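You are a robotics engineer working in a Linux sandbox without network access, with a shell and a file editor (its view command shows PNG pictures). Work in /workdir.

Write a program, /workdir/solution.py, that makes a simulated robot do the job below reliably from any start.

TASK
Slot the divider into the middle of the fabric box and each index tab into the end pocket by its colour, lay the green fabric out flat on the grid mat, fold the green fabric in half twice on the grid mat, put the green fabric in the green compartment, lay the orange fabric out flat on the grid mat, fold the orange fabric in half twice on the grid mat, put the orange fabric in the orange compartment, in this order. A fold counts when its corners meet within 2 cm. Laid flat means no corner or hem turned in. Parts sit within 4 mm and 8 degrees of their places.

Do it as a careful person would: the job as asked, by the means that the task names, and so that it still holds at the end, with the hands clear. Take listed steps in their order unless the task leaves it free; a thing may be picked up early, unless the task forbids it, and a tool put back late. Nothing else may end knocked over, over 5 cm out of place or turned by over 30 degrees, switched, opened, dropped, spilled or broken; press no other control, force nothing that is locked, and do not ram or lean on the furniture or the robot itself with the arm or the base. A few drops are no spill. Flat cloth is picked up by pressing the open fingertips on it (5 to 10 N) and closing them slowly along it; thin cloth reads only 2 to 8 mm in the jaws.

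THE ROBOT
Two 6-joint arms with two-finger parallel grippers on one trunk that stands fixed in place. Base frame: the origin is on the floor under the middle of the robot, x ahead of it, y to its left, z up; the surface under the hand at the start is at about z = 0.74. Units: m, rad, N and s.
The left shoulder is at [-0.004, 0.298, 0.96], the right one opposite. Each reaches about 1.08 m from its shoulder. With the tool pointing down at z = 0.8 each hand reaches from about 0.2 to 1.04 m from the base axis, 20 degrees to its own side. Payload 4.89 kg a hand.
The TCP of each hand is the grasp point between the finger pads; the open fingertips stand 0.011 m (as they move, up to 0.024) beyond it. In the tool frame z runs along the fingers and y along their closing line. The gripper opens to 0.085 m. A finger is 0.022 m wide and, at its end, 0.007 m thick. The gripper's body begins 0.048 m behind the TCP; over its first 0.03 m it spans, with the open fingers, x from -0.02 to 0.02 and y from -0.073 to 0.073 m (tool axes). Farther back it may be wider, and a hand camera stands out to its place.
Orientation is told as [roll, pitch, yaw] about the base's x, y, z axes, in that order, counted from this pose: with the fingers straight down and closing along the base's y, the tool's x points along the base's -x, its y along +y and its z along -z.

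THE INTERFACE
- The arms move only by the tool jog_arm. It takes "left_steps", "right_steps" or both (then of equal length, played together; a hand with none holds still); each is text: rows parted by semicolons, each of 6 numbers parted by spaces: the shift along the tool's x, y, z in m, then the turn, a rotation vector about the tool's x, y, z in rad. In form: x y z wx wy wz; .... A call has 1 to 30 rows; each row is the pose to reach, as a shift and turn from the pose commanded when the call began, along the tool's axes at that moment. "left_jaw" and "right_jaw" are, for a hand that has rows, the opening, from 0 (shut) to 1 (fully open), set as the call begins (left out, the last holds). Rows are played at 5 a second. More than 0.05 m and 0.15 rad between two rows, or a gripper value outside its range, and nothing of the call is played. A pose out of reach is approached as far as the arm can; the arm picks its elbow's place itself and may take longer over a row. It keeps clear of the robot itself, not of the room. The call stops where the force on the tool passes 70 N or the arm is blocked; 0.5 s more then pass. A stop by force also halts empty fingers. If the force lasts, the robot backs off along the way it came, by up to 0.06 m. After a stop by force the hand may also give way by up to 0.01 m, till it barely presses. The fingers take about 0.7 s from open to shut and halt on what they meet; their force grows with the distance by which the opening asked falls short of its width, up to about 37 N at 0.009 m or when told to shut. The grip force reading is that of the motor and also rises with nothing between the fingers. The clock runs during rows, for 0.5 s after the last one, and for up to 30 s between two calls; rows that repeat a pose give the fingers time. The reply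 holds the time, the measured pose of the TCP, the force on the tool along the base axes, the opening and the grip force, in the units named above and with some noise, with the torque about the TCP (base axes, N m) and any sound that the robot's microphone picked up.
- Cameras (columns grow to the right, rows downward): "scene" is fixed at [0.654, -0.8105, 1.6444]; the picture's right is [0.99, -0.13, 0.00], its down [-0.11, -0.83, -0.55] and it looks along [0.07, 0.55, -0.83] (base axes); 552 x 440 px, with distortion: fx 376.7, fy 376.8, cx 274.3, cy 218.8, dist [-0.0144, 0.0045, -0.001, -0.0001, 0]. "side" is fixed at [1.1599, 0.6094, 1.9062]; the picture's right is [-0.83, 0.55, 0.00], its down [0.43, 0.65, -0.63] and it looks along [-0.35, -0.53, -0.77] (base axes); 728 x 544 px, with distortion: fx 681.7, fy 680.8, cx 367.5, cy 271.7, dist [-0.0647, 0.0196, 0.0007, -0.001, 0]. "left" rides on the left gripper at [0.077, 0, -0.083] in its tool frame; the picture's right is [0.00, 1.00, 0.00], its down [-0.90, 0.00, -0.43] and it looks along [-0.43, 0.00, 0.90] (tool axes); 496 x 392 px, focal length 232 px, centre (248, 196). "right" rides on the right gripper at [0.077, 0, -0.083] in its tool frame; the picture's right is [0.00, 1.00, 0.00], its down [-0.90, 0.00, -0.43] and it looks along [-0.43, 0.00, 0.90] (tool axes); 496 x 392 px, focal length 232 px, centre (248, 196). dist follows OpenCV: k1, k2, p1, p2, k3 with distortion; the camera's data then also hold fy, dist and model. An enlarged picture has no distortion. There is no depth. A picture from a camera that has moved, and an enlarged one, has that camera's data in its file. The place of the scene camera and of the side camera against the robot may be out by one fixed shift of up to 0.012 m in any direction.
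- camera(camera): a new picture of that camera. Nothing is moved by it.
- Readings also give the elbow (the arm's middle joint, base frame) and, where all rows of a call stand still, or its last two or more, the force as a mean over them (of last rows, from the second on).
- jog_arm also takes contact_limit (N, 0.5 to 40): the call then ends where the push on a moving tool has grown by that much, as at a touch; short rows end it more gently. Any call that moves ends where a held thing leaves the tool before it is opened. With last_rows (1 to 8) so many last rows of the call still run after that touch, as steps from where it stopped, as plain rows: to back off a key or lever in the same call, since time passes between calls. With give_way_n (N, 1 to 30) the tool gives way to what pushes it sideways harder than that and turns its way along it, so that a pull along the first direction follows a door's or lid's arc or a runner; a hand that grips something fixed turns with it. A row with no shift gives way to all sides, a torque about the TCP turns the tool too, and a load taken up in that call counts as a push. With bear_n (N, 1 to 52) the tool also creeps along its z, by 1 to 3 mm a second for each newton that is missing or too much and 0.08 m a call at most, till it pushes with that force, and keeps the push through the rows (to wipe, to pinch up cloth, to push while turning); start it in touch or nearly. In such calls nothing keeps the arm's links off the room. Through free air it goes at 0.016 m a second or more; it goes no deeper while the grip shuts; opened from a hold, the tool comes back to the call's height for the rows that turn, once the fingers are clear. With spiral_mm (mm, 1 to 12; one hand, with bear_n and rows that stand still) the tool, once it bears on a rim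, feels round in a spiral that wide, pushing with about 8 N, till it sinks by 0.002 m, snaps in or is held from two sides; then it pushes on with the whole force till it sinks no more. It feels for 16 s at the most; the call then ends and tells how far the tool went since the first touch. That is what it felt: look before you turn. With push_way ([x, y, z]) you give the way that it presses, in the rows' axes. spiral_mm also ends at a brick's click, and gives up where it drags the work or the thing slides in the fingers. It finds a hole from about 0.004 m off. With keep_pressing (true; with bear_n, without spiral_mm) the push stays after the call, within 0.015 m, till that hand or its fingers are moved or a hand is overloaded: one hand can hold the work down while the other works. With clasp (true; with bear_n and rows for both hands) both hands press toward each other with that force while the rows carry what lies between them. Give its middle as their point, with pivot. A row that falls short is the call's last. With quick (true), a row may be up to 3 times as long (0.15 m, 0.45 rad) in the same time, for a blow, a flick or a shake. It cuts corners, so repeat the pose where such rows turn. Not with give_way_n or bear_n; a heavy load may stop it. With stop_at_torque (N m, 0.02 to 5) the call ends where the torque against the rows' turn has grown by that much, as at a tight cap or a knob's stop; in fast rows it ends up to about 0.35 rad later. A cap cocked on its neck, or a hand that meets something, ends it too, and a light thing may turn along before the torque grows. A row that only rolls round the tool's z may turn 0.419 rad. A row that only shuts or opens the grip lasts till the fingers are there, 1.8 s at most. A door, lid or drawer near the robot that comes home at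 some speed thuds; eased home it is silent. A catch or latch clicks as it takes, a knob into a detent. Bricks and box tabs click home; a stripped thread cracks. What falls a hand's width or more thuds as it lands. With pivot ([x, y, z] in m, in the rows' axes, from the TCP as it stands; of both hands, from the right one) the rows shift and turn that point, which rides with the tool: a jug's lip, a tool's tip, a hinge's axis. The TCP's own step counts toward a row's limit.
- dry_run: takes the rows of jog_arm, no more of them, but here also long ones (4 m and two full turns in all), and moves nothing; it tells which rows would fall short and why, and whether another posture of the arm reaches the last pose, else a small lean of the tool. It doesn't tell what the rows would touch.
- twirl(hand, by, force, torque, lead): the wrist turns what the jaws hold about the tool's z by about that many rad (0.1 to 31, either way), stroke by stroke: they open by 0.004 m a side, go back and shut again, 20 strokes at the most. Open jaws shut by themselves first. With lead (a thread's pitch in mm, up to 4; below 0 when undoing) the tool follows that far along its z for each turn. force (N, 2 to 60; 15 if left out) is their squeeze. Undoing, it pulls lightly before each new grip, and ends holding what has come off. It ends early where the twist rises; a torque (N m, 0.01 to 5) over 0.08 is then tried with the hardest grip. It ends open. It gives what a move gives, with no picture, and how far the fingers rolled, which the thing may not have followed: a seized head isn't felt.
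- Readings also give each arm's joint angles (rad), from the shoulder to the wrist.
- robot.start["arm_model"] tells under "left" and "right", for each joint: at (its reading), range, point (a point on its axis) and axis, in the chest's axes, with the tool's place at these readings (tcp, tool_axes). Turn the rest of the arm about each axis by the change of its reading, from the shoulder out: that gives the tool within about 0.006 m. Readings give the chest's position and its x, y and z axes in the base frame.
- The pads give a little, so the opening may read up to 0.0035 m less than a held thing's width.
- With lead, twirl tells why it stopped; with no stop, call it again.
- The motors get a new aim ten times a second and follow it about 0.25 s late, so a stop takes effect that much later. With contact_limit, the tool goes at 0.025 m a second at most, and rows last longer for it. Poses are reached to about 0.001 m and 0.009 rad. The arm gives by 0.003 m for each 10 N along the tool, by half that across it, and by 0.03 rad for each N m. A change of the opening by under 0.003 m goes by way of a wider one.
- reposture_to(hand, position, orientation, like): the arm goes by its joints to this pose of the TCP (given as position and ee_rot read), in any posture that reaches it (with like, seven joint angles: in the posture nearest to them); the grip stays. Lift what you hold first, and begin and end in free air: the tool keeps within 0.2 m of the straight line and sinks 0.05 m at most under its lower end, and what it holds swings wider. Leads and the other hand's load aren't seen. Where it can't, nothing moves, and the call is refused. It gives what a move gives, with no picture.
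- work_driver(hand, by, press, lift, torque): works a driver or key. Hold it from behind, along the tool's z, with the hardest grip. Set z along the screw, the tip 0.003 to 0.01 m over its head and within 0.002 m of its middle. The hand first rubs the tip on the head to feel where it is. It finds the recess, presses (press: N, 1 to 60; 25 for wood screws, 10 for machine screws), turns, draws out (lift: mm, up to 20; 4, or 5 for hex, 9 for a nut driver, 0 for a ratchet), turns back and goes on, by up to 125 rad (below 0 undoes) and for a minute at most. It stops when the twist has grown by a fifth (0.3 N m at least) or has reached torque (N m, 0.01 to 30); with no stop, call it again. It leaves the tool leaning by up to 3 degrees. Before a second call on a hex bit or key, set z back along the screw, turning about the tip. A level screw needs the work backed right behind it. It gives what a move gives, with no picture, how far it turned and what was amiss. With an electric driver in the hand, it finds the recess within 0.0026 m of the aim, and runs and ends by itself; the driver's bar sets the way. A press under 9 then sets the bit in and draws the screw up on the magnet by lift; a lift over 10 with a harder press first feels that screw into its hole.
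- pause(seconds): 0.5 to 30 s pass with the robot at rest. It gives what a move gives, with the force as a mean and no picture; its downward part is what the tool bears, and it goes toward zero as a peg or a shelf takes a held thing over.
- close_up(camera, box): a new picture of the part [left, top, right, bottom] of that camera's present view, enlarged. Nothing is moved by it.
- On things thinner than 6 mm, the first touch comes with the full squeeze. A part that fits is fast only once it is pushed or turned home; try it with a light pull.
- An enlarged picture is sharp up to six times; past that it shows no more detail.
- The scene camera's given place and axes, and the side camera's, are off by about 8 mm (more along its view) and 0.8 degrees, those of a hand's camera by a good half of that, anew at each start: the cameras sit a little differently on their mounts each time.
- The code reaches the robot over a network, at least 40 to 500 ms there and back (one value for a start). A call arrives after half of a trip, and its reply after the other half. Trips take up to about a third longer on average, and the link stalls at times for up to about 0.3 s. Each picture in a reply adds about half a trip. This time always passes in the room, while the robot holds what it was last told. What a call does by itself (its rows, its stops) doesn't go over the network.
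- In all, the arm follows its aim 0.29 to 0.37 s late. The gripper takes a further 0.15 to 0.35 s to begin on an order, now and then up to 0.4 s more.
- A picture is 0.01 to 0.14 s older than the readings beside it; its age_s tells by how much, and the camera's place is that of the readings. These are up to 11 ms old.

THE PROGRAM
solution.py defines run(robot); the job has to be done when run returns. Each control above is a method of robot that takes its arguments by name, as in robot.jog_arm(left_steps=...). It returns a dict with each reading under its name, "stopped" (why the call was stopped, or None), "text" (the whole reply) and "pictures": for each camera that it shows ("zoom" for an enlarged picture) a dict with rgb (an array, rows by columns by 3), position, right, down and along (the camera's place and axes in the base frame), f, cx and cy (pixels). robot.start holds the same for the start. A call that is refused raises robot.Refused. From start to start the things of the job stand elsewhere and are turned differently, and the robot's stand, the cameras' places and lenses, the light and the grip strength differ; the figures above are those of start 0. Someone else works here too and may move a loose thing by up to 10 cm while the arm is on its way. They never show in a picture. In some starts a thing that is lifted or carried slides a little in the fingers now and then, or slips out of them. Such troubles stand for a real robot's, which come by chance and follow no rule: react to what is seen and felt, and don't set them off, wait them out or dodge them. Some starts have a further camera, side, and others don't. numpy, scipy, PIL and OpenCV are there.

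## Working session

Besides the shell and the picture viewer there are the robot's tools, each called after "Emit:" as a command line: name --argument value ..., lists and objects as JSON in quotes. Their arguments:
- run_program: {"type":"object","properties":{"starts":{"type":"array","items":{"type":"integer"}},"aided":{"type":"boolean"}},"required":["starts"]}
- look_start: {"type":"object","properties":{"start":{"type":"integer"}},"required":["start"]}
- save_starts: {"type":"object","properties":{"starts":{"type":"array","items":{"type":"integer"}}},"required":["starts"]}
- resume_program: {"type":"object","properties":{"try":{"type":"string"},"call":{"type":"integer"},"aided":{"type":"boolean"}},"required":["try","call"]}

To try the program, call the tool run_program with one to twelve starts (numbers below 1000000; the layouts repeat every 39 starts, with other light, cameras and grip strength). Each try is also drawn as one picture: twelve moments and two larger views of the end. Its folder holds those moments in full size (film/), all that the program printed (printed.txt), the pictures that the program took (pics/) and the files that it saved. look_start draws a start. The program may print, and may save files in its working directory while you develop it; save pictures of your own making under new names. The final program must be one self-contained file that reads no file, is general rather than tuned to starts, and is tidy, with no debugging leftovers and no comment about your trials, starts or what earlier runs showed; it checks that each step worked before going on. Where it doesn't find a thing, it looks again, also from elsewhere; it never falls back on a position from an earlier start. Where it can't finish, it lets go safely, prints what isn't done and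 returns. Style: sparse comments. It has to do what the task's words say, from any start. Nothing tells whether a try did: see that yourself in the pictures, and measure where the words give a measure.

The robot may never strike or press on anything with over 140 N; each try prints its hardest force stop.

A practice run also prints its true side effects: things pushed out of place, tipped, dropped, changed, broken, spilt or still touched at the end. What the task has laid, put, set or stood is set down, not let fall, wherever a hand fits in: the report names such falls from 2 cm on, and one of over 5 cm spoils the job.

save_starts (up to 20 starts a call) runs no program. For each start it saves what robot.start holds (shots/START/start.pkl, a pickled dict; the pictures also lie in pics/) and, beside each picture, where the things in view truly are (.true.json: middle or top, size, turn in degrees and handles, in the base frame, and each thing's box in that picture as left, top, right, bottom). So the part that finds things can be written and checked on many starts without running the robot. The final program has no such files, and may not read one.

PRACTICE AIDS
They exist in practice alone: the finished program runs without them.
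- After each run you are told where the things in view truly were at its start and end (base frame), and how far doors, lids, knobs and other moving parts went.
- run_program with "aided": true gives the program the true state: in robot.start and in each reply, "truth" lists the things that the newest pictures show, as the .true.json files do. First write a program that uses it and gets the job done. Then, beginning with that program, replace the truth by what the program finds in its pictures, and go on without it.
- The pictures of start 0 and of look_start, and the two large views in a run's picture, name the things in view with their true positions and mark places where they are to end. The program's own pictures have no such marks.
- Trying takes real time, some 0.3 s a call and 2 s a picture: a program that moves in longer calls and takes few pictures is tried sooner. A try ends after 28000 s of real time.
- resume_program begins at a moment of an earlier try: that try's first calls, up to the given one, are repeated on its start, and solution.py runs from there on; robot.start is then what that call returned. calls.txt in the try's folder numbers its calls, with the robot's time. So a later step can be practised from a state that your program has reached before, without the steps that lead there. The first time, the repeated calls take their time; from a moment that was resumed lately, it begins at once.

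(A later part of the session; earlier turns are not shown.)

```bash
cd /workdir; cat src/20_solids.py; cat src/22_loose.py
```

```text
# ---------------------------------------------------------------- seeing the box, the divider and the tabs

MATERIALS = ['wood', 'green', 'orange', 'brown']


def likeness(view, material):
    """A picture that is near 1 on a material and falls off on what usually lies round it."""
    if material not in view.known:
        red, blue, bright = view.tones()
        light = np.log((bright + 1) / WHITE)
        view.known[material] = np.clip({
            'wood': lambda: -blue / 0.3,
            'green': lambda: np.minimum(-red, -blue) / 0.3,
            'orange': lambda: (np.minimum(red, -1.2 * blue) + 0.15 * light - 0.1) / 0.3,
            'brown': lambda: np.minimum(1.6 * red + 0.7 * blue - 0.08 * light - 0.11, -1.2 * blue) / 0.27,
        }[material](), 0, 1.5)
    return view.known[material]


class Shape:
    """A thing made of blocks; each is a material, two opposite corners and how far its top is drawn in along x."""

    def __init__(self, blocks, spacing):
        self.materials = np.array([MATERIALS.index(block[0]) for block in blocks])
        self.bounds = np.array([np.sort(block[1:3], axis=0) for block in blocks])
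        self.low, self.high = self.bounds[:, 0].min(0), self.bounds[:, 1].max(0)
        self.middle = (self.low + self.high) / 2
        self.corners, normals, edges = [], [], []
        for (material, _, _, taper), (low, high) in zip(blocks, self.bounds):
            corners = np.array(list(itertools.product(*zip(low, high))))
            corners[1::2, 0] += taper * np.array([1, 1, -1, -1])
            slope = taper / (high[2] - low[2])
            normals.append([[-1, 0, slope], [1, 0, slope], [0, -1, 0], [0, 1, 0], [0, 0, -1], [0, 0, 1]])
            self.corners.append(corners)
            for start, end in ((corners[i], corners[i + k]) for i in range(8) for k in (1, 2, 4) if not i & k):
                length, along = norm(end - start), unit(end - start)
                inset = min(length / 2, 0.005)
                for s in np.linspace(inset, length - inset, 1 + int((length - 2 * inset) / spacing)):
                    edges.append(np.r_[start + s * along, along, MATERIALS.index(material)])
        self.normals, edges = np.array(normals), np.array(edges)
        self.offsets = np.einsum('bfk,bck->bfc', self.normals, self.corners).max(2)
        self.corners = np.vstack(self.corners)
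        self.points, self.tangents, self.kinds = edges[:, :3], edges[:, 3:6], edges[:, 6].astype(int)

    def cast(self, origin, rays):
        """How far each ray goes till it meets the thing, and the material that it meets."""
        slopes = (rays @ self.normals.reshape(-1, 3).T).reshape((-1,) + self.offsets.shape) + 1e-12
        depths = (self.offsets - self.normals @ origin) / slopes
        enter, leave = np.where(slopes < 0, depths, 0.0).max(2), np.where(slopes > 0, depths, np.inf).min(2)
        enter[enter >= leave] = np.inf
        return enter.min(1), self.materials[enter.argmin(1)]

    def distance(self, points):
        beyond = np.maximum(self.bounds[:, 0] - points[:, None], points[:, None] - self.bounds[:, 1])
        return np.linalg.norm(np.maximum(beyond, 0), axis=2).min(1)


def box_shape():
    blocks = [('wood', (-0.174, -0.09, 0.0), (0.174, 0.09, 0.0055), 0)]
    for k, colour in ((-1, 'green'), (1, 'orange')):
        blocks += [(colour, (0.0102 * k, -0.0827, 0.0), (0.167 * k, 0.0827, 0.0062), 0),
                   ('wood', (0.168 * k, -0.09, 0.0), (0.174 * k, 0.09, 0.05), 0),
                   ('wood', (-0.174, 0.084 * k, 0.0), (0.174, 0.09 * k, 0.05), 0),
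                   ('wood', (0.174 * k, -0.03, 0.019), (0.1835 * k, 0.03, 0.043), 0),
                   ('wood', (-0.008, 0.076 * k, 0.0), (0.008, 0.084 * k, 0.048), 0)]
    return Shape(blocks, 0.005)


BOX = box_shape()
PARTS = {'brown': Shape([('brown', (-0.082, -0.003, 0.0), (0.082, 0.003, 0.044), 0),
                         ('brown', (-0.035, -0.003, 0.044), (0.035, 0.003, 0.066), 0.01)], 0.003),
         **{colour: Shape([(colour, (-0.025, -0.002, 0.0), (0.025, 0.002, 0.056), 0)], 0.002) for colour in ('green', 'orange')}}
RACKS = {name: Shape([('wood', (-shape.high[0] - 0.018, -0.022, -0.006), (shape.high[0] + 0.018, 0.022, 0.016), 0)], 1.0) for name, shape in PARTS.items()}


def hand_shape(opening):
    blocks = [('wood', (-0.038, -0.045, -0.3), (0.038, 0.045, -0.055), 0)]
    for k in (1, -1):
        blocks += [('wood', (-0.012, k * (opening / 2 + 0.0005), -0.02), (0.012, k * (opening / 2 + 0.014), 0.024), 0),
                   ('wood', (-0.02, k * max(opening / 2 - 0.005, 0.004), -0.09), (0.02, k * (0.05 + 0.3 * opening), -0.014), 0)]
    return Shape(blocks, 1.0)


def seen_at(view, pixels, scene):
    """The depth and the material at each pixel for a list of (shape, frame); the material is -1 where none of them is."""
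    rays = view.rays(pixels)
    depths, materials = np.array([shape.cast(frame.local(view.p), rays @ frame.R) for shape, frame in scene]).transpose(1, 0, 2)
    nearest = depths.argmin(0), np.arange(len(rays))
    return depths[nearest], np.where(np.isfinite(depths[nearest]), materials[nearest], -1).astype(int)


def borders(view, shape, frame, others):
    """The edge points at which a thing's material ends in a view, the more telling material at each, and the way into it."""
    points, tangents = frame.place(shape.points), shape.tangents @ frame.R.T
    index = np.flatnonzero(view.inside(view.project(points), 4) & ((points - view.p) @ view.R[:, 2] > 0.03))
    across = np.cross(points[index] - view.p, tangents[index])
    across /= np.linalg.norm(across, axis=1, keepdims=True) + 1e-9
    reach = np.linalg.norm(points[index] - view.p, axis=1)
    (near, first), (far, second) = (seen_at(view, view.project(points[index] + k * across), [(shape, frame)] + others) for k in (2e-4, -2e-4))
    kinds = shape.kinds[index]
    keep = (np.minimum(near, far) > reach - 0.003) & ((first == kinds) != (second == kinds))
    behind = np.where(first == kinds, second, first)
    cues = np.where(np.isin(behind, (1, 2)), behind, kinds)
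    return index[keep], cues[keep], (across * np.where(first == cues, 1, -1)[:, None])[keep]


def fit(views, shape, frame, spread, reaches, others=()):
    """Moves a thing till its edges meet those in the views; also gives the share of them that then do.

    The spread tells how far off it may be: sideways, in height, in tilt and in heading."""
    spread, x = np.repeat(spread, [2, 1, 2, 1]), np.zeros(6)
    pivot = Frame.flat(frame.place(shape.middle), 0.0)
    placed = lambda x: pivot.nudged(x).holding(pivot.relative(frame))

    def misses(x):
        now = placed(x)
        return np.concatenate([((view.project(now.place(points)) - found) * normals).sum(1) / scale for view, scale, points, found, normals in edges])

    for reach in list(reaches) + [0.0]:
        now, edges, sought = placed(x), [], 0
        for view in views:
            index, cues, inward = borders(view, shape, now, list(others))
            for kind in np.unique(cues):
                own = cues == kind
                points, tangents = shape.points[index[own]], shape.tangents[index[own]] @ now.R.T
                scale, image = view.scale(now.place(points.mean(0))), np.sqrt(view.rgb / view.white, dtype=np.float32)
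                if reach:
                    image = np.dstack([np.tanh(1.5 * likeness(view, MATERIALS[kind])), image])
                found, normals, steep = find_edges(view, image, now.place(points), tangents, max(reach, 0.0005) * scale, inward[own] if reach else None)
                keep, sought = steep > (0.003 if reach else 0.08), sought + own.sum()
                edges.append((view, scale + 1000, points[keep], found[keep], normals[keep]))
        if sum(len(edge[2]) for edge in edges) < 12:
            return frame, 0.0
        for _ in range(5):
            miss = misses(x)
            weights = 0.3 / np.hypot(miss, max(reach / 5, 0.0002))
            slopes = np.column_stack([(misses(x + 0.01 * step) - miss) * 100 * weights for step in np.diag(spread)])
            x = x - spread * np.linalg.solve(slopes.T @ slopes + np.eye(6), slopes.T @ (miss * weights) + x / spread)
        if reach:
            share = (np.abs(misses(x)) < 0.0004).sum() / max(sought, 45 * len(views))
    return placed(x), share


def spot_box(views, table):
    """The box's likeliest frames, from the green and orange floors that lie side by side."""
    chart, found = Chart(np.array([0.8, 0.0, table + 0.015]), (0.55, 0.9), 0.004), []
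    for view in views:
        masks = (morph(chart.draw(view, likeness(view, colour)) > 0.7, cv2.MORPH_CLOSE, 2) for colour in ('green', 'orange'))
        for green, orange in itertools.product(*(blobs(morph(mask, cv2.MORPH_OPEN, 6), 300)[:3] for mask in masks)):
            a, b = chart.points[green].mean(0), chart.points[orange].mean(0)
            if abs(norm(b - a) - 0.177) < 0.04:
                found.append((min(green.sum(), orange.sum()), Frame.flat(at_height((a + b) / 2, table), bearing(b - a))))
    return [frame for _, frame in sorted(found, key=lambda option: -option[0])[:3]]


def spot_part(views, name, centre, half):
    """The likeliest frames of a part, standing or lying, by how well its outline covers its colour."""
    shape, found = PARTS[name], []
    images = [cv2.GaussianBlur(np.minimum(likeness(view, name), 1), (0, 0), 0.001 * view.scale(centre)) for view in views]
    grid = np.array(list(itertools.product(*[np.linspace(a - 0.006, b + 0.006, n) for a, b, n in zip(shape.low, shape.high, (int(120 * shape.high[0]) + 5, 1, 8))])))
    grid[:, 1] = 0.0
    gap = shape.distance(grid)
    for stance, height in ((0.0, 0.004), (0.0, 0.03), (np.pi / 2, 0.003)):
        shown = grid[:, 2] > (-1 if stance else 0.018)
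        inside, ring = shown & (gap == 0), shown & (gap > 0.003) & (gap < 0.012)
        points, worth = grid[inside | ring], (inside / inside.sum() - ring / ring.sum())[inside | ring]
        anchor = grid[inside].mean(0)
        chart = Chart(centre + (height + (0 if stance else anchor[2])) * UP, (half, half), 0.004)
        cover = np.mean([chart.draw(view, image) for view, image in zip(views, images)], axis=0)
        cover[morph(cover > 0.45, cv2.MORPH_OPEN, 13)] = 0
        places = chart.points[cover > 0.45][np.argsort(-cover[cover > 0.45])[:1500]]
        options = []
        for yaw in np.arange(0, 2 * np.pi if stance and name == 'brown' else np.pi, np.pi / 16) if len(places) else ():
            R = turn(yaw * UP) @ turn([stance, 0, 0])
            facing = [np.abs((places - view.p) @ R[:, 1]) / np.linalg.norm(places - view.p, axis=1) + 0.1 for view in views]
            scores = [sample(image, view.project(places[:, None] + (points - anchor) @ R.T), 0) @ worth for view, image in zip(views, images)]
            scores = np.average(scores, axis=0, weights=facing)
            options.append((scores.max(), Frame(places[scores.argmax()] - R @ anchor, R)))
        found += [option for i, option in enumerate(options) if option[0] >= max(options[i - 1][0], options[(i + 1) % len(options)][0], 0.3)]
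    return [frame for _, frame in sorted(found, key=lambda option: -option[0])[:4]]


def settled(shape, frame):
    """The frame set exactly upright or flat, if it nearly is."""
    for axis in frame.R.T[1:]:
        if abs(axis[2]) > 0.995:
            R = turn(np.cross(axis, UP * np.sign(axis[2]))) @ frame.R
            return Frame(frame.place(shape.middle) - R @ shape.middle, R)
    return frame


class Evidence:
    """What a view shows of a loose part, coarsely and finely: its colour and the edges that nothing known explains."""
    BLURS = (4.0, 2.0, 0.7)

    def __init__(self, view, name, scene, near):
        self.view, size, mm = view, tuple(view.size), view.scale(near) / 1000
        pixels = np.stack(np.meshgrid(*(np.arange(0.5, n, 2) for n in size)), -1)
        depth, material = (cv2.resize(np.float32(layer).reshape(pixels.shape[:2]), size, interpolation=cv2.INTER_NEAREST)
                           for layer in seen_at(view, pixels.reshape(-1, 2), scene))
        self.depth = depth + 0.003
        alike = morph(material == MATERIALS.index(name.replace('brown', 'orange')), cv2.MORPH_DILATE, 1.5 * mm)
        colour = np.minimum(likeness(view, name) / 0.8, 1)
        self.colour, self.fresh = np.where(alike, 0.7, 1.0) * colour, ~alike * colour
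        unknown = cv2.morphologyEx(material, cv2.MORPH_GRADIENT, disc(1.5 * mm)) == 0
        log = np.log(view.rgb.astype(np.float32) + 12)
        log = cv2.GaussianBlur(log, (0, 0), max(0.6 * mm, 0.9)) - cv2.GaussianBlur(log, (0, 0), 2.5 * mm)
        across, down = (cv2.Sobel(log, -1, *order) * mm / 8 for order in ((1, 0), (0, 1)))
        slopes = np.array([np.linalg.norm(across * np.sin(a) - down * np.cos(a), axis=2) for a in np.arange(8) * np.pi / 8])
        edges = np.tanh(np.maximum(slopes - 0.6 * slopes.max(0) - 0.004, 0) / 0.02) * unknown
        self.levels = []
        for blur in self.BLURS:
            soft = lambda image: cv2.GaussianBlur(np.float32(image), (0, 0), 0.6 * blur * mm)
            rims = [soft(cv2.dilate(np.float32(layer), disc(0.7 * blur * mm))) for layer in edges]
            self.levels.append((soft(self.colour - 1.5 * edges.max(0)), soft(self.fresh), np.array(rims)))

    def read(self, points):
        """The pixel of each point, its row and column, and whether it is in sight."""
        pixels = self.view.project(points)
        columns, rows = np.moveaxis(np.clip(np.round(pixels), 0, self.view.size - 1).astype(int), -1, 0)
        return pixels, (rows, columns), self.view.inside(pixels) & (np.linalg.norm(points - self.view.p, axis=-1) < self.depth[rows, columns])

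    def rate(self, outline, p, R, level):
        """How well each pose's face and rim are borne out, and how squarely it faces the camera."""
        face, fresh, rims = self.levels[level]
        facing = ((self.view.p - p) * R[..., 1]).sum(1) / np.linalg.norm(self.view.p - p, axis=1)
        placed = lambda points, side=0: (p + side * np.sign(facing)[:, None] * outline.half * R[..., 1])[:, None] + points @ R.transpose(0, 2, 1)
        _, at, seen = self.read(placed(outline.face, 1))
        score = (face[at] * seen).mean(1)
        _, at, seen = self.read(placed(outline.ring))
        score -= 0.6 * (fresh[at] * seen).mean(1)
        pixels, at, seen = self.read(placed(outline.rim, 1))
        along = self.view.project(placed(outline.rim + 0.001 * outline.along, 1)) - pixels
        way = np.round(np.arctan2(along[..., 1], along[..., 0]) * 8 / np.pi).astype(int) % 8
        return score + (rims[(way,) + at] * seen).mean(1), np.abs(facing) + 0.15


class Outline:
    """Points on a part's face, on its rim and round it, about its middle."""

    def __init__(self, shape):
        self.half = shape.high[1]
        near = np.abs(shape.points[:, 1] - self.half) < 1e-6
        points, along = shape.points[near] * [1, 0, 1], shape.tangents[near]
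        out = np.cross(along, [0, 1, 0]) * 0.006
        gaps = np.array([shape.distance(points + k * out) for k in (1, -1)])
        keep = np.flatnonzero(gaps.max(0) > 0.001)[::3]
        self.rim, self.along = points[keep] - shape.middle, along[keep]
        self.ring = self.rim + 1.2 * (out * np.sign(gaps[0] - gaps[1])[:, None])[keep]
        grid = np.array(list(itertools.product(*(np.arange(a + 0.005, b, 0.0095) for a, b in zip(shape.low * [1, 0, 1] - [0, 0.005, 0], shape.high)))))
        self.face = grid[shape.distance(grid + 0.004 * UP) == 0] - shape.middle


def search(views, name, scene, near, half, chance):
    """A loose part's likeliest frame in any stance near a point of the table, and how well the views bear it out."""
    shape, outline = PARTS[name], Outline(PARTS[name])
    evidence = [Evidence(view, name, scene, near) for view in views]
    lowest = lambda R: ((shape.corners - shape.middle) @ R[:, 2].T).min(0)

    def rate(p, R, level):
        scores, weights = np.moveaxis([e.rate(outline, p, R, level) for e in evidence], 1, 0)
        return np.average(scores, axis=0, weights=weights) - 50 * np.maximum(near[2] - 0.001 - p[:, 2] - lowest(R), 0)

    places = near + chance.uniform([-half, -half, 0], [half, half, 0.07], (60000, 3))
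    sights = [(e, e.read(places)) for e in evidence]
    worth = np.prod([np.where(seen, e.levels[0][0][at] + e.levels[0][1][at], 0.3).clip(0.01) for e, (_, at, seen) in sights], axis=0) ** 2
    count = 12000
    p = places[chance.choice(len(places), count, p=worth / worth.sum())]
    tilts = np.where(chance.random((count, 2)) < 0.75, chance.integers(0, 4, (count, 2)), chance.uniform(0, 4, (count, 2))) * np.pi / 2
    R = Rotation.from_euler('yxz', np.column_stack([tilts, chance.uniform(0, 2 * np.pi, count)])).as_matrix()
    rests = chance.random(count) < 0.8
    p[rests, 2] = near[2] + chance.choice([0.0, 0.006], rests.sum()) - lowest(R[rests])
    for level, count, step in ((0, 250, 0.005), (1, 80, 0.002), (2, 25, 0.0008)):
        scores = rate(p, R, level)
        best = np.argsort(-scores)[:count]
        p, R, scores = p[best], R[best], scores[best]
        for _ in range(70):
            moves = chance.normal(0, step, (count, 6)) * (chance.random((count, 6)) < [0.6, 0.6, 0.25, 0.25, 0.25, 0.5])
            q, Q = p + moves[:, :3], Rotation.from_rotvec(moves[:, 3:] / 0.04).as_matrix() @ R
            q[:, 2] += lowest(R) - lowest(Q)
            trial = rate(q, Q, level)
            better = trial > scores
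            p[better], R[better], scores[better] = q[better], Q[better], trial[better]
    best = scores.argmax()
    return Frame(p[best] - R[best] @ shape.middle, R[best]), scores[best]
```

```bash
cd /workdir; cat src/35_cell.py; cat src/38_fitter.py; cat body_full25.py; cat body_drop23.py
```

```text
# ---------------------------------------------------------------- the table

class Cell:
    """The robot, and what it has seen on the table."""

    def __init__(self, robot):
        self.body = Body(robot)
        self.eyes = Eyes(self.body)
        self.chance = np.random.default_rng(0)
        self.mat = self.box = self.brink = None
        self.parts, self.racks = {}, {}

    def park(self, hand):
        return at_height(self.body.arms[hand].base + [0.44, -0.3 if hand == 'left' else -0.08, 0], TABLE_GUESS + 0.31), TOOL_DOWN

    def viewpoint(self, hand, target, swing, tilt, distance, roll=0.0):
        """The pose from which a hand's camera looks outward and down at a target."""
        ahead = turn(swing * UP) @ self.body.arms[hand].outward(target)
        return self.eyes.aimed(hand, target, ahead * np.sin(tilt) - UP * np.cos(tilt), distance, turn(roll * UP) @ np.cross(UP, ahead))

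    def view_of(self, target, swing, tilt, distance, roll=0.0, size=None):
        """A picture of a target by the right hand, from as near the given direction as it can get."""
        for less, more in ((1.0, 0.0), (0.7, 0.1), (0.4, 0.2), (0.0, 0.3)):
            poses = {'right': self.viewpoint('right', target, swing * less, tilt + more, distance, roll * less), 'left': self.park('left')}
            if self.body.room(poses) > 0.03:
                self.body.travel(poses, dict.fromkeys(HANDS, FULL_OPEN))
                return self.eyes.look('right', size and [target], size)
        raise Trouble('a place is out of sight')

    def touch(self, point):
        """The height of the table at a point, by feel."""
        body, (p, R) = self.body, (at_height(point, TABLE_GUESS + FINGERTIP), leaning(np.cross(UP, self.body.arms['right'].outward(point))))
        body.travel({'right': (p + 0.07 * UP, R)}, {'right': 0.02})
        body.move('right', p + 0.012 * UP, R, 0.12)
        for _ in range(4):
            body.stay(['right'], 7, bear_n=6)
            if body.force('right')[2] > 4:
                height = body.pose('right')[0][2] - FINGERTIP
                body.move('right', p + 0.07 * UP, R)
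                return height
        raise Trouble('the table was not felt')

    def find_mat(self):
        """Finds the mat, and by it the colour casts of the cameras and the seat of the right one."""
        eyes, mat = self.eyes, spot_mat(self.eyes.first.values())
        for y in (0.0, -0.3, 0.2, None):
            if mat:
                break
            if y is None:
                raise Trouble('the mat was not found')
            mat = spot_mat([self.view_of(np.array([0.7, y, TABLE_GUESS]), 0.0, 0.3, 0.5)] + [eyes.look(camera) for camera in eyes.fixed])
        table = self.touch(mat.p)
        note('table %.4f' % table)
        views = [self.view_of(mat.p, 0.0, 0.09, 0.42)]
        mat = spot_mat(views) or mat
        mat.p[2] = table
        eyes.white['right'] = views[0].white = table_white(views[0], mat)
        eyes.white['left'] = table_white(eyes.look('left'), mat)
        if any(eyes.white[hand] is None for hand in HANDS):
            raise Trouble('the table round the mat was not seen')
        views += [self.view_of(mat.p, *way) for way in ((1.05, 0.26, 0.33, -2.45), (-1.2, 0.26, 0.36, 2.6), (0.0, 0.44, 0.34, 2.6))]
        self.mat, eyes.seats['right'] = calibrate(views, mat)
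        self.brink = table_edge(views, self.mat)
        note('mat', self.mat.p, np.degrees(bearing(self.mat.R[:, 0])), eyes.seats['right'], self.brink, eyes.white)

    def overview(self, attempt=0):
        """Two wide views of the table; further attempts look farther round the mat."""
        u, v = ((0.06, -0.03), (0.1, -0.25), (0.08, 0.2), (-0.1, -0.1))[attempt % 4]
        return [self.view_of(self.mat.place([u, v, 0]), swing, 0.5, 0.5) for swing in (0.6, -0.6)]

    def scene(self, but=None, hands=False):
        """The solid things, each as a shape and a frame."""
        things = [(BOX, self.box)] if self.box and but != 'box' else []
        things += [(PARTS[name], frame) for name, frame in self.parts.items() if name != but]
        return things + [(hand_shape(self.body.width(hand)), Frame(*self.body.pose(hand))) for hand in HANDS if hands]

    def spot_box(self, views):
        """Looks for the box in these views, first where it last was; what is in it moves along."""
        for frame in ([self.box] if self.box else []) + spot_box(views, self.mat.p[2]):
            frame, share = fit(views, BOX, frame, (0.02, 0.001, 0.003, 0.05), (0.02, 0.01, 0.005, 0.0025, 0.0015), self.scene('box'))
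            note('box', frame.p, np.degrees(bearing(frame.R[:, 0])).round(1), '%.2f' % share)
            if share > 0.4:
                self.move_box(frame)
                return True
        return False

    def move_box(self, frame):
        for name, part in self.parts.items():
            if self.box and (np.abs(self.box.local(part.p)) < BOX.high + 0.002).all():
                self.parts[name] = frame.holding(self.box.relative(part))
        self.box = frame

    def find_box(self, views=()):
        if not self.spot_box(views) and not any(self.spot_box(self.overview(attempt)) for attempt in (2, 0, 1)):
            raise Trouble('the box was not found')

    def find_heap(self, colour):
        """Roughly where a fabric lies."""
        chart = Chart(self.mat.p + 0.01 * UP, (0.4, 0.65), 0.004, bearing(self.mat.R[:, 0]))
        for attempt in (1, 0, 3):
            for view in self.overview(attempt):
                mask = (chart.draw(view, dyed(view, colour)) > 0.4) & self.free(chart.points)
                for blob in blobs(morph(morph(mask, cv2.MORPH_CLOSE, 3), cv2.MORPH_OPEN, 4), 250):
                    if 0.2 < mask[blob].mean() < 0.97:
                        return chart.points[blob].mean(0)
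        raise Trouble('the %s fabric was not found' % colour)

    def free(self, points):
        """Where a fabric may lie: on the mat's side of the box, and off the rack."""
        free = self.box.local(points)[..., 1] * np.sign(self.box.local(self.mat.p)[1]) > BOX.high[1] + 0.003
        for name, frame in self.racks.items():
            free &= (np.abs(frame.local(points)[..., :2]) > RACKS[name].high[:2]).any(-1)
        return free

    def clear(self, p, R, opening=0.034, but=None):
        """Whether a hand at this pose keeps off the solid things, and with all but its fingers off the table."""
        fingers = [[0, k * (opening / 2 + out), z, r] for k in (1, -1) for out, z, r in ((0.012, -0.03, 0.018), (0.002, -0.006, 0.011), (0.002, 0.009, 0.011))]
        balls = np.vstack([Arm.HAND[1:], [0, 0, -0.15, 0.05], fingers])
        centres, radii = p + balls[:, :3] @ R.T, balls[:, 3]
        if (centres[:-6, 2] - radii[:-6]).min() < self.mat.p[2] + 0.004:
            return False
        things = self.scene(but) + [(RACKS[name], frame) for name, frame in self.racks.items()]
        return all((shape.distance(frame.local(centres)) > radii + 0.002).all() for shape, frame in things)


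# ---------------------------------------------------------------- fitting the divider and the tabs

NAMES = {'brown': 'divider', 'green': 'green index tab', 'orange': 'orange index tab'}
SEATS = {'brown': (0.0, 0.0, 0.006), 'green': (-0.1775, 0.0, 0.022), 'orange': (0.1775, 0.0, 0.022)}
RIM = 0.05
Hold = collections.namedtuple('Hold', 'frame width flat')


def hold(fingers, closing, tip, width, flat=False):
    """The tool's frame in a part's frame, with the fingertips at a point; 'flat' is for a part that lies."""
    R = tool_frame(fingers, closing)
    return Hold(Frame(tip - np.interp(width, [0.02, 0.036, 0.052], [FINGERTIP, 0.0235, 0.021]) * R[:, 2], R), width, flat)


def holds(name):
    """The holds in which a part can be slotted in, the most upright first."""
    width, thick, top = PARTS[name].high * [2, 2, 1]
    leans = [(np.sin(lean), np.cos(lean)) for lean in np.radians(np.arange(0, 51, 5))]
    by_faces = [hold([k * s, 0, -c], [0, side, 0], [0.012 * k * s, 0, top - 0.021 + 0.011 * s], thick)
                for s, c in leans[:8] for k in ((1, -1) if s else (1,)) for side in (1, -1)]
    if name == 'brown':
        return by_faces
    by_edges = [hold([0, s, -c], [-1, 0, 0], [0, min(0.012 * s, 0.004), top - 0.018 + 0.011 * s], width) for s, c in leans]
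    return by_edges + by_faces + [hold([0, 1, -1], [-1, 0, 0], [0, -0.0058, top - 0.017], width, True)]


HOLDS = {name: holds(name) for name in PARTS}
ACROSS = [hold([0, 1, 0], [0, 0, side], [0.058 * k, 0.003, 0.022], 0.044, True) for k in (1, -1) for side in (1, -1)]


def alike(name, frame):
    """The frames in which a part looks the same."""
    frames = [frame] if name == 'brown' else [frame, frame.nudged([0, 0, PARTS[name].high[2], np.pi, 0, 0])]
    return [Frame(frame.p, R) for frame in frames for R in (frame.R, flipped(frame.R))]


class Fitter:
    """Takes the divider and the tabs to their seats in the box."""

    def __init__(self, cell):
        self.cell, self.body, self.eyes = cell, cell.body, cell.eyes
        self.racked, self.drawn = set(PARTS), np.zeros(2)
        self.held = None

    def tool(self, hand):
        return Frame(*self.body.pose(hand))

    def seats(self, name):
        return alike(name, self.cell.box.holding(Frame.flat(SEATS[name], np.pi / 2)))[:2]

    def is_seated(self, name):
        middle = PARTS[name].middle
        return any(norm(seat.place(middle) - frame.place(middle)) < 0.005 and norm(rotvec(seat.R.T @ frame.R)) < 0.14
                   for seat in self.seats(name) for frame in alike(name, self.cell.parts[name]))

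    def refit(self, views, name, frame, spread):
        """A resting part's frame, and how sure that is."""
        others = self.cell.scene(name, hands=len(views) == 1) + [(RACKS[name], frame)] * int(name in self.racked and frame.R[2, 2] > 0.9)
        frame, share = fit(views, PARTS[name], frame, spread, np.geomspace(max(spread[0], 0.003), 0.001, 4), others)
        return settled(PARTS[name], frame), share

    def record(self, name, frame):
        """Notes where a part is; while it is in the rack, the rack's empty slots move along."""
        racks = self.cell.racks
        self.cell.parts[name] = frame
        if name in self.racked:
            if name in racks and name == min(self.racked):
                frame = max(alike(name, frame)[:2], key=lambda frame: frame.R[:, 0] @ racks[name].R[:, 0])
                racks.update({slot: frame.holding(racks[name].relative(racks[slot])) for slot in set(racks) - self.racked})
            racks[name] = frame

    def inspect(self, name, near):
        """Looks at a place from two sides; notes the part, and its neighbours in the rack, if it is there."""
        near = at_height(near, self.cell.mat.p[2])
        views = [self.cell.view_of(near + 0.025 * UP, swing, 0.75, 0.3, size=0.13) for swing in (0.6, -0.6)]
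        found = set()
        for part in [name] + sorted(self.racked - {name}) * (name in self.racked):
            guesses = spot_part(views, part, near, 0.16) + [seat for seat in self.seats(part)[:1] if norm(seat.p - near) < 0.1]
            fits = [self.refit(views, part, frame, (0.008, 0.006, 0.1, 0.15)) for frame in guesses]
            frame, share = max(fits, key=lambda option: option[1], default=(None, 0.0))
            note('inspect', part, [round(s, 2) for _, s in fits], frame and (frame.place(PARTS[part].middle), np.degrees(bearing(frame.R[:, 0])).round(1), frame.R[2].round(2)))
            if share > 0.55:
                self.record(part, frame)
                found.add(part)
        return name in found

    def locate(self, name, views=()):
        cell, tried = self.cell, []
        if name in cell.parts and self.inspect(name, cell.parts.pop(name).p):
            return
        for attempt in range(4):
            views = views if views and not attempt else cell.overview(attempt)
            for frame in spot_part(views, name, cell.mat.p, 0.5)[:3]:
                near = frame.place(PARTS[name].middle)
                if all(norm(near - place) > 0.07 for place in tried):
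                    tried.append(near)
                    if self.inspect(name, near):
                        return
        raise Trouble('the %s was not found' % NAMES[name])

    def reaches(self, hand, tool, rise, spare=0.004):
        arm = self.body.arms[hand]
        return all(arm.solve(tool.p + spare * arm.outward(tool.p) + z * UP, tool.R) is not None for z in (0.0, rise))

    def ways_to_take(self, hand, name, options, rise=0.025):
        for way, start in itertools.product(options, alike(name, self.cell.parts[name])):
            tool, lies = start.holding(way.frame), abs(start.R[2, 1]) > 0.7
            if way.flat == lies and tool.R[2, 2] < -0.5 and self.reaches(hand, tool, rise) and self.cell.clear(*tool.pose, way.width + 0.022, name):
                yield start, way

    def seat_for(self, hand, name, grip, like):
        """Of a part's two seats, the one in reach that takes the least turning; None if neither is in reach."""
        for seat in sorted(self.seats(name), key=lambda seat: -seat.R[:, 0] @ like.R[:, 0]):
            if self.reaches(hand, seat.holding(grip), RIM + 0.004 - SEATS[name][2]):
                return seat
        return None

    def take(self, hand, name, start, way):
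        """Looks once more from close by, then grips the part; gives the tool's frame in the part's."""
        body, tool = self.body, start.holding(way.frame)
        above = tool.p - 0.045 * tool.R[:, 2] + 0.025 * UP
        above = body.in_reach(hand, at_height(above, max(above[2], self.cell.mat.p[2] + 0.115)), tool.R)
        body.travel({hand: above, other(hand): self.cell.park(other(hand))}, {hand: way.width + 0.022})
        seen, share = self.refit([self.eyes.look(hand, start.place(PARTS[name].corners), 0.03)], name, start, (0.0015, 0.0005, 0.005, 0.02))
        note('last look', name, (1000 * start.local(seen.p)).round(1), '%.2f' % share)
        if share < 0.4:
            raise Trouble('the %s is no longer where it was' % NAMES[name])
        tool = seen.holding(way.frame)
        if way.flat:
            tool.p[2] += 0.002
        body.move(hand, tool.p - 0.032 * tool.R[:, 2], tool.R, 0.12)
        if body.move(hand, *tool.pose, 0.025, contact_limit=8):
            body.move(hand, *above, 0.1)
            raise Trouble('something is in the way of the fingers at the %s' % NAMES[name])
        body.settle(hand, *tool.pose)
        self.held = hand, name, way.width
        pressing = {'bear_n': 3} if way.flat else {}
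        if way.flat:
            body.stay([hand], 4, **pressing)
        body.stay([hand], 5, 0.0, **pressing)
        note('gripped', body.width(hand), body.force(hand), np.degrees(np.arccos(min(-tool.R[2, 2], 1))).round())
        self.check_hold()
        return seen.relative(self.tool(hand))

    def check_hold(self):
        hand, name, width = self.held
        if not max(width - 0.007, 0.001) < self.body.width(hand) < width + 0.004:
            raise Trouble('the %s is not in the fingers' % NAMES[name])

    def carry(self, route, speed=0.15):
        stopped = self.body.sweep({self.held[0]: route}, speed)
        self.cell.parts[self.held[1]] = Frame(self.tool(self.held[0]).p, np.eye(3))
        self.check_hold()
        if stopped:
            raise Trouble(stopped)

    def lift(self):
        """Draws the part straight up, then over its neighbours."""
        hand, name, _ = self.held
        p, R = self.body.pose(hand)
        self.racked.discard(name)
        self.carry([(p + 0.022 * UP, R)], 0.06)
        self.carry([self.body.in_reach(hand, p + 0.08 * UP, R)])

    def release(self):
        (hand, _, width), self.held = self.held, None
        self.body.stay([hand], 5, max(width, self.body.width(hand)) + 0.016)
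        p, R = self.body.pose(hand)
        self.body.sweep({hand: [(p - 0.03 * R[:, 2], R), self.body.in_reach(hand, p - 0.045 * R[:, 2] + 0.03 * UP, R)]}, 0.12)

    def set_down(self):
        """Lowers whatever is still held onto the mat and opens the fingers."""
        if self.held:
            body, (hand, name, _) = self.body, self.held
            p, R = body.pose(hand)
            if name not in self.racked and body.width(hand) > 0.001:
                over = self.cell.mat.place([0, 0.05, 0.11])
                body.move(hand, *body.in_reach(hand, at_height(p, max(p[2], over[2] + 0.04)), R))
                body.travel({hand: (over, R), other(hand): self.cell.park(other(hand))})
                body.move(hand, over - 0.1 * UP, R, 0.025, contact_limit=4)
                self.cell.parts[name] = Frame(over, R)
            self.release()

    def watch_from(self, hand, pose, target):
        """Where the free hand's camera sees the target crosswise to the view of the hand that holds it."""
        watcher, options = other(hand), []
        sight = level(target - Frame(*pose).holding(self.eyes.mounts[hand]).p)
        for swing, tilt in itertools.product(np.arange(-1.8, 1.9, 0.2), (0.9, 1.05)):
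            view = self.cell.viewpoint(watcher, target, swing, tilt, 0.33)
            if self.body.room({hand: pose, watcher: view}) > 0.05:
                across = abs(np.cross(level(view[1][:, 2]), sight)[2])
                options.append((min(across, 0.85) - 0.05 * abs(swing) - 0.1 * tilt, view))
        if not options:
            raise Trouble('the box is out of sight')
        return max(options, key=lambda option: option[0])[1]

    def gauge(self, hand, name, guess):
        """A part's frame against the box, from both hands' cameras; None if the box is no longer there."""
        cell, shape, views = self.cell, PARTS[name], []
        around = np.vstack([guess.place(shape.corners), self.seats(name)[0].place(shape.corners)])
        others = cell.scene(name, hands=True)[1:]
        for camera in (hand, other(hand)):
            view = self.eyes.look(camera, around, 0.03 if name == 'brown' else 0.07)
            box, share = fit([view], BOX, cell.box, (0.004, 0.002, 0.006, 0.012), (0.008, 0.004, 0.002, 0.001), others + [(shape, guess)])
            note('register', camera, (1000 * cell.box.local(box.p)).round(1), '%.2f' % share)
            if share < 0.35:
                return None
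            if camera == hand:
                cell.move_box(box)
            view.move_to(cell.box.holding(box.relative(view)))
            views.append(view)
        for reach in (0.006, 0.02):
            frame, share = fit(views, shape, guess, (reach, reach, 10 * reach, 0.03), (reach, 0.6 * reach, 0.002, 0.001), others + [(BOX, cell.box)])
            note('gauge', (1000 * guess.local(frame.p)).round(1), np.degrees(rotvec(guess.R.T @ frame.R)).round(1), (1000 * cell.box.local(frame.p)).round(1), '%.2f' % share)
            if share > 0.5:
                return frame
        raise Trouble('the %s is not where it was expected' % NAMES[name])

    def hover(self, hand, name, grip):
        """Carries the part across the mat to just over its seat, with the other hand watching."""
        body, here = self.body, self.tool(hand)
        seat = self.seat_for(hand, name, grip, here.holding(grip.inverse()))
        if seat is None:
            raise Trouble('the seat of the %s is out of reach' % NAMES[name])
        over = raised(seat.holding(grip).pose, RIM - SEATS[name][2])
        body.travel({other(hand): self.watch_from(hand, over, seat.p + 0.04 * UP)})
        p, R = raised(over, 0.045)
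        self.carry([body.in_reach(hand, p, R), body.in_reach(hand, p - 0.027 * UP, R)])

    def lower(self, hand, tool, height, outward):
        """Lowers the part from a height over its seat till it meets something; gives the height that is left.

        A tab passes outside the wall's top, then follows the wall into its pocket."""
        way = [(np.interp(z, [0.006, 0.008, 0.018, 0.022], [0.002, -0.0008, -0.0008, 0.0]), height - z)
               for z in np.r_[0.002, 0.004, 0.006, 0.007, np.arange(0.008, 0.0161, 0.002), np.linspace(0.019, height - 0.0005, int(height / 0.003) - 5)]]
        self.body.settle(hand, tool.p + 0.002 * outward + height * UP, tool.R)
        left = height
        for limit in (5, 9):
            stopped = self.body.play({hand: [(tool.p + aside * outward + z * UP, tool.R) for aside, z in way if z < left]}, contact_limit=limit)
            left = self.body.pose(hand)[0][2] - tool.p[2]
            note('lower', (1000 * (self.body.pose(hand)[0] - tool.p) @ self.cell.box.R).round(1), self.body.force(hand), stopped and stopped[:160])
            self.check_hold()
            if left < 0.005:
                break
        return left

    def insert(self, hand, name, grip):
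        body, cell, height = self.body, self.cell, RIM + 0.003 - SEATS[name][2]
        self.hover(hand, name, grip)
        for attempt in range(7):
            part = self.gauge(hand, name, self.tool(hand).holding(grip.inverse()))
            self.check_hold()
            if part is None:
                if not cell.spot_box([self.eyes.look(other(hand))]):
                    raise Trouble('the box is no longer where it was')
                self.carry([body.in_reach(hand, *raised(body.pose(hand), 0.04))])
                self.hover(hand, name, grip)
                continue
            grip = part.relative(self.tool(hand))
            seat = max(self.seats(name), key=lambda seat: seat.R[:, 0] @ part.R[:, 0])
            tool = seat.nudged(np.r_[cell.chance.uniform(-0.001, 0.001, 2) * (attempt > 1), 0, 0, 0, 0]).holding(grip)
            if not self.reaches(hand, tool, height, -0.004):
                raise Trouble('the seat of the %s is out of reach' % NAMES[name])
            if self.lower(hand, tool, height, np.sign(SEATS[name][0]) * cell.box.R[:, 0]) < 0.012:
                self.release()
                cell.parts[name] = seat
                cell.parts[name] = self.gauge(hand, name, seat) or Frame(tool.p, seat.R)
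                return
            self.carry([raised(body.pose(hand), height + 0.004 - body.pose(hand)[0][2] + tool.p[2])], 0.06)
        raise Trouble('the %s does not go into its seat' % NAMES[name])

    def meeting(self, name, way):
        """A frame over the mat in which the left hand can take the part from the right, and its hold."""
        for yaw, tilt, k, second in itertools.product((0.0, 0.3, -0.3), (0.8, 0.6, 1.0), (1, -1), HOLDS[name][:2]):
            up, back = (turn(yaw * UP) @ turn([angle, 0, 0]) @ UP for angle in (-tilt, np.pi / 2 - tilt))
            frame = Frame(self.cell.mat.place([-0.05, 0.05 + 0.04 * k, 0.12]), np.column_stack([np.cross(up, back), -back, up]))
            poses = {'right': frame.holding(way.frame).pose, 'left': frame.holding(second.frame).pose}
            if self.body.room(poses) > -0.004 and self.seat_for('left', name, second.frame, frame):
                return frame, second
        return None

    def hand_over(self, name, grip, frame, way):
        body, tool = self.body, frame.holding(way.frame)
        body.travel({'right': frame.holding(grip).pose, 'left': (tool.p - 0.08 * tool.R[:, 2], tool.R)}, {'left': 0.03})
        body.settle('right', *frame.holding(grip).pose)
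        self.check_hold()
        seen, share = fit([self.eyes.look('left', frame.place(PARTS[name].corners), 0.03)], PARTS[name], frame, (0.004, 0.004, 0.03, 0.03),
                          (0.008, 0.004, 0.002), self.cell.scene(name, hands=True)[-2:])
        note('meeting', (1000 * frame.local(seen.p)).round(1), '%.2f' % share)
        tool = (seen if share > 0.4 else frame).holding(way.frame)
        body.move('left', tool.p - 0.035 * tool.R[:, 2], tool.R, 0.1)
        blocked = body.move('left', *tool.pose, 0.025, contact_limit=5)
        if not blocked:
            body.stay(['left'], 5, 0.0)
        note('handed', blocked, body.width('left'), body.force('left'))
        if blocked or abs(body.width('left') - way.width) > 0.004:
            body.move('left', tool.p - 0.08 * tool.R[:, 2], tool.R, 0.05, 0.03)
            raise Trouble('the left hand missed the %s' % NAMES[name])
        self.release()
        self.held = 'left', name, way.width
        body.travel({'right': self.cell.park('right')})
        self.carry([body.in_reach('left', self.cell.mat.place([0, 0.1, 0.15]), self.seat_for('left', name, way.frame, frame).holding(way.frame).R)])
        return way.frame

    def draw_rack(self):
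        """Slides the rack nearer by one of its parts, no more than brings them all into reach."""
        cell = self.cell
        middle = np.mean([frame.p for frame in cell.racks.values()], axis=0)
        out = self.body.arms['right'].outward(middle)
        moves = itertools.product(np.arange(0.008, 0.038 - self.drawn[0], 0.005), np.arange(-0.36, 0.37, 0.06))
        for shift, swing in sorted((move for move in moves if abs(move[1] + self.drawn[1]) < 0.37), key=lambda move: np.hypot(move[0], 0.1 * move[1])):
            move = Frame.flat(middle - shift * out, swing).holding(Frame.flat(-middle, 0.0))
            if all(any(self.reaches('right', move.holding(start).holding(way.frame), 0.025, 0.011) and self.seat_for('right', name, way.frame, start)
                       for way in HOLDS[name] if not way.flat for start in alike(name, cell.parts[name])[:2]) for name in self.racked):
                for name in sorted(self.racked):
                    for start, way in self.ways_to_take('right', name, HOLDS[name], 0.0):
                        note('draw', name, shift, swing)
                        self.take('right', name, start, way)
                        self.drawn += shift, swing
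                        self.body.move('right', *move.holding(self.tool('right')).pose, 0.02, contact_limit=12)
                        self.release()
                        return
        raise Trouble('the rack is out of reach')

    def attempt(self, name):
        for start, way in self.ways_to_take('right', name, HOLDS[name]):
            if self.seat_for('right', name, way.frame, start):
                grip = self.take('right', name, start, way)
                self.lift()
                return self.insert('right', name, grip)
        for start, way in self.ways_to_take('right', name, ACROSS if name == 'brown' else ()):
            if self.meeting(name, way):
                grip = self.take('right', name, start, way)
                self.lift()
                return self.insert('left', name, self.hand_over(name, grip, *self.meeting(name, way)))
        if name not in self.racked:
            raise Trouble('the %s cannot be gripped where it is' % NAMES[name])
        return self.draw_rack()

    def slot(self, name):
        cell, last = self.cell, None
        for attempt in range(7):
            if cell.box is None or isinstance(last, Trouble):
                views = cell.overview()
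                cell.find_box(views)
                self.locate(name, views)
            elif attempt or name not in cell.parts:
                self.locate(name)
            try:
                last = self.is_seated(name) or self.attempt(name)
            except Trouble as trouble:
                note('TROUBLE', trouble)
                last = trouble
                self.set_down()
            if last in (None, True) and self.is_seated(name):
                return
        raise last or Trouble('the %s does not sit in its seat' % NAMES[name])
def chain(robot):
    CAP[0]=950
    cell=Cell(robot); cell.find_mat(); f=Fitter(cell)
    for name in ('brown','green','orange'):
        try: f.slot(name)
        except Trouble as t: note('FAILED',name,t)
    note('RIGID DONE')
    for colour in ('green','orange'): Fabric(cell,colour).put_away()
    note('ALL DONE')
    for colour in ('green','orange')*3:
        if cell.body.now['time']>CAP[0]-120: break
        fab=Fabric(cell,colour); fab.tried(fab.fetch_back,fab.look_in().middle); cell.find_heap=lambda c:cell.mat.p
        fab.put_away()
def run(robot):
    try: chain(robot)
    except TimeUp: note('TIME UP')
    except Exception: note(traceback.format_exc())
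    savelog()

RNG=np.random.default_rng(START)
def drop(f,name):
    b=f.body; f.locate(name)
    start,way=next((s,w) for s,w in f.ways_to_take('right',name,HOLDS[name]) if f.seat_for('right',name,w.frame,s))
    grip=f.take('right',name,start,way); f.racked.discard(name); p,R=b.pose('right'); s=RNG.uniform()
    b.move('right',p+0.022*UP,R,0.06)
    if s<0.35: b.move('right',*b.in_reach('right',p+RNG.uniform(0.03,0.08)*UP,R))
    else:
        b.move('right',*b.in_reach('right',p+0.08*UP,R)); p,R=b.pose('right')
        seat=f.seat_for('right',name,grip,start); q,Q=raised(seat.holding(grip).pose,RIM-SEATS[name][2]+0.045)
        t=min(RNG.uniform(0.7,1.15),1); b.move('right',*b.in_reach('right',p+t*(q-p),R@turn(t*rotvec(R.T@Q))))
        if t==1: b.move('right',*b.in_reach('right',q-0.027*UP,Q))
    b.stay(['right'],5,way.width+0.006); f.held=None
    p,R=b.pose('right'); b.move('right',*b.in_reach('right',p+0.05*UP,R))
    f.cell.overview(); t=thing(TRUTH[0],NAMES[name]); note('DROPPED',name,s,t)
    near=at_height(t['middle'] if t and 'middle' in t else t['centre'] if t else p,0.765)+RNG.normal(0,0.01,3)*[1,1,0]
    for swing,tilt in ((0.6,0.75),(-0.6,0.75),(0.0,0.3)):
        f.cell.view_of(near,swing,tilt,0.3,size=0.13); LOG[-1].update(tag='dropped',name=name,near=near,box=f.cell.box.pose,parts={k:v.pose for k,v in f.cell.parts.items() if k!=name},racks={k:v.pose for k,v in f.cell.racks.items()})
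    f.cell.parts.pop(name)

def run(robot):
    try:
        cell = Cell(robot)
        cell.find_mat()
        f = Fitter(cell)
        cell.find_box()
        for name in ('brown', 'green', 'orange'):
            note('=== slot', name)
            try:
                if name=='brown' and START%3==0: f.slot(name)
                else: drop(f,name)
            except Exception: note(traceback.format_exc())
        note('DONE')
    except Exception:
        note(traceback.format_exc())
    savelog()
```

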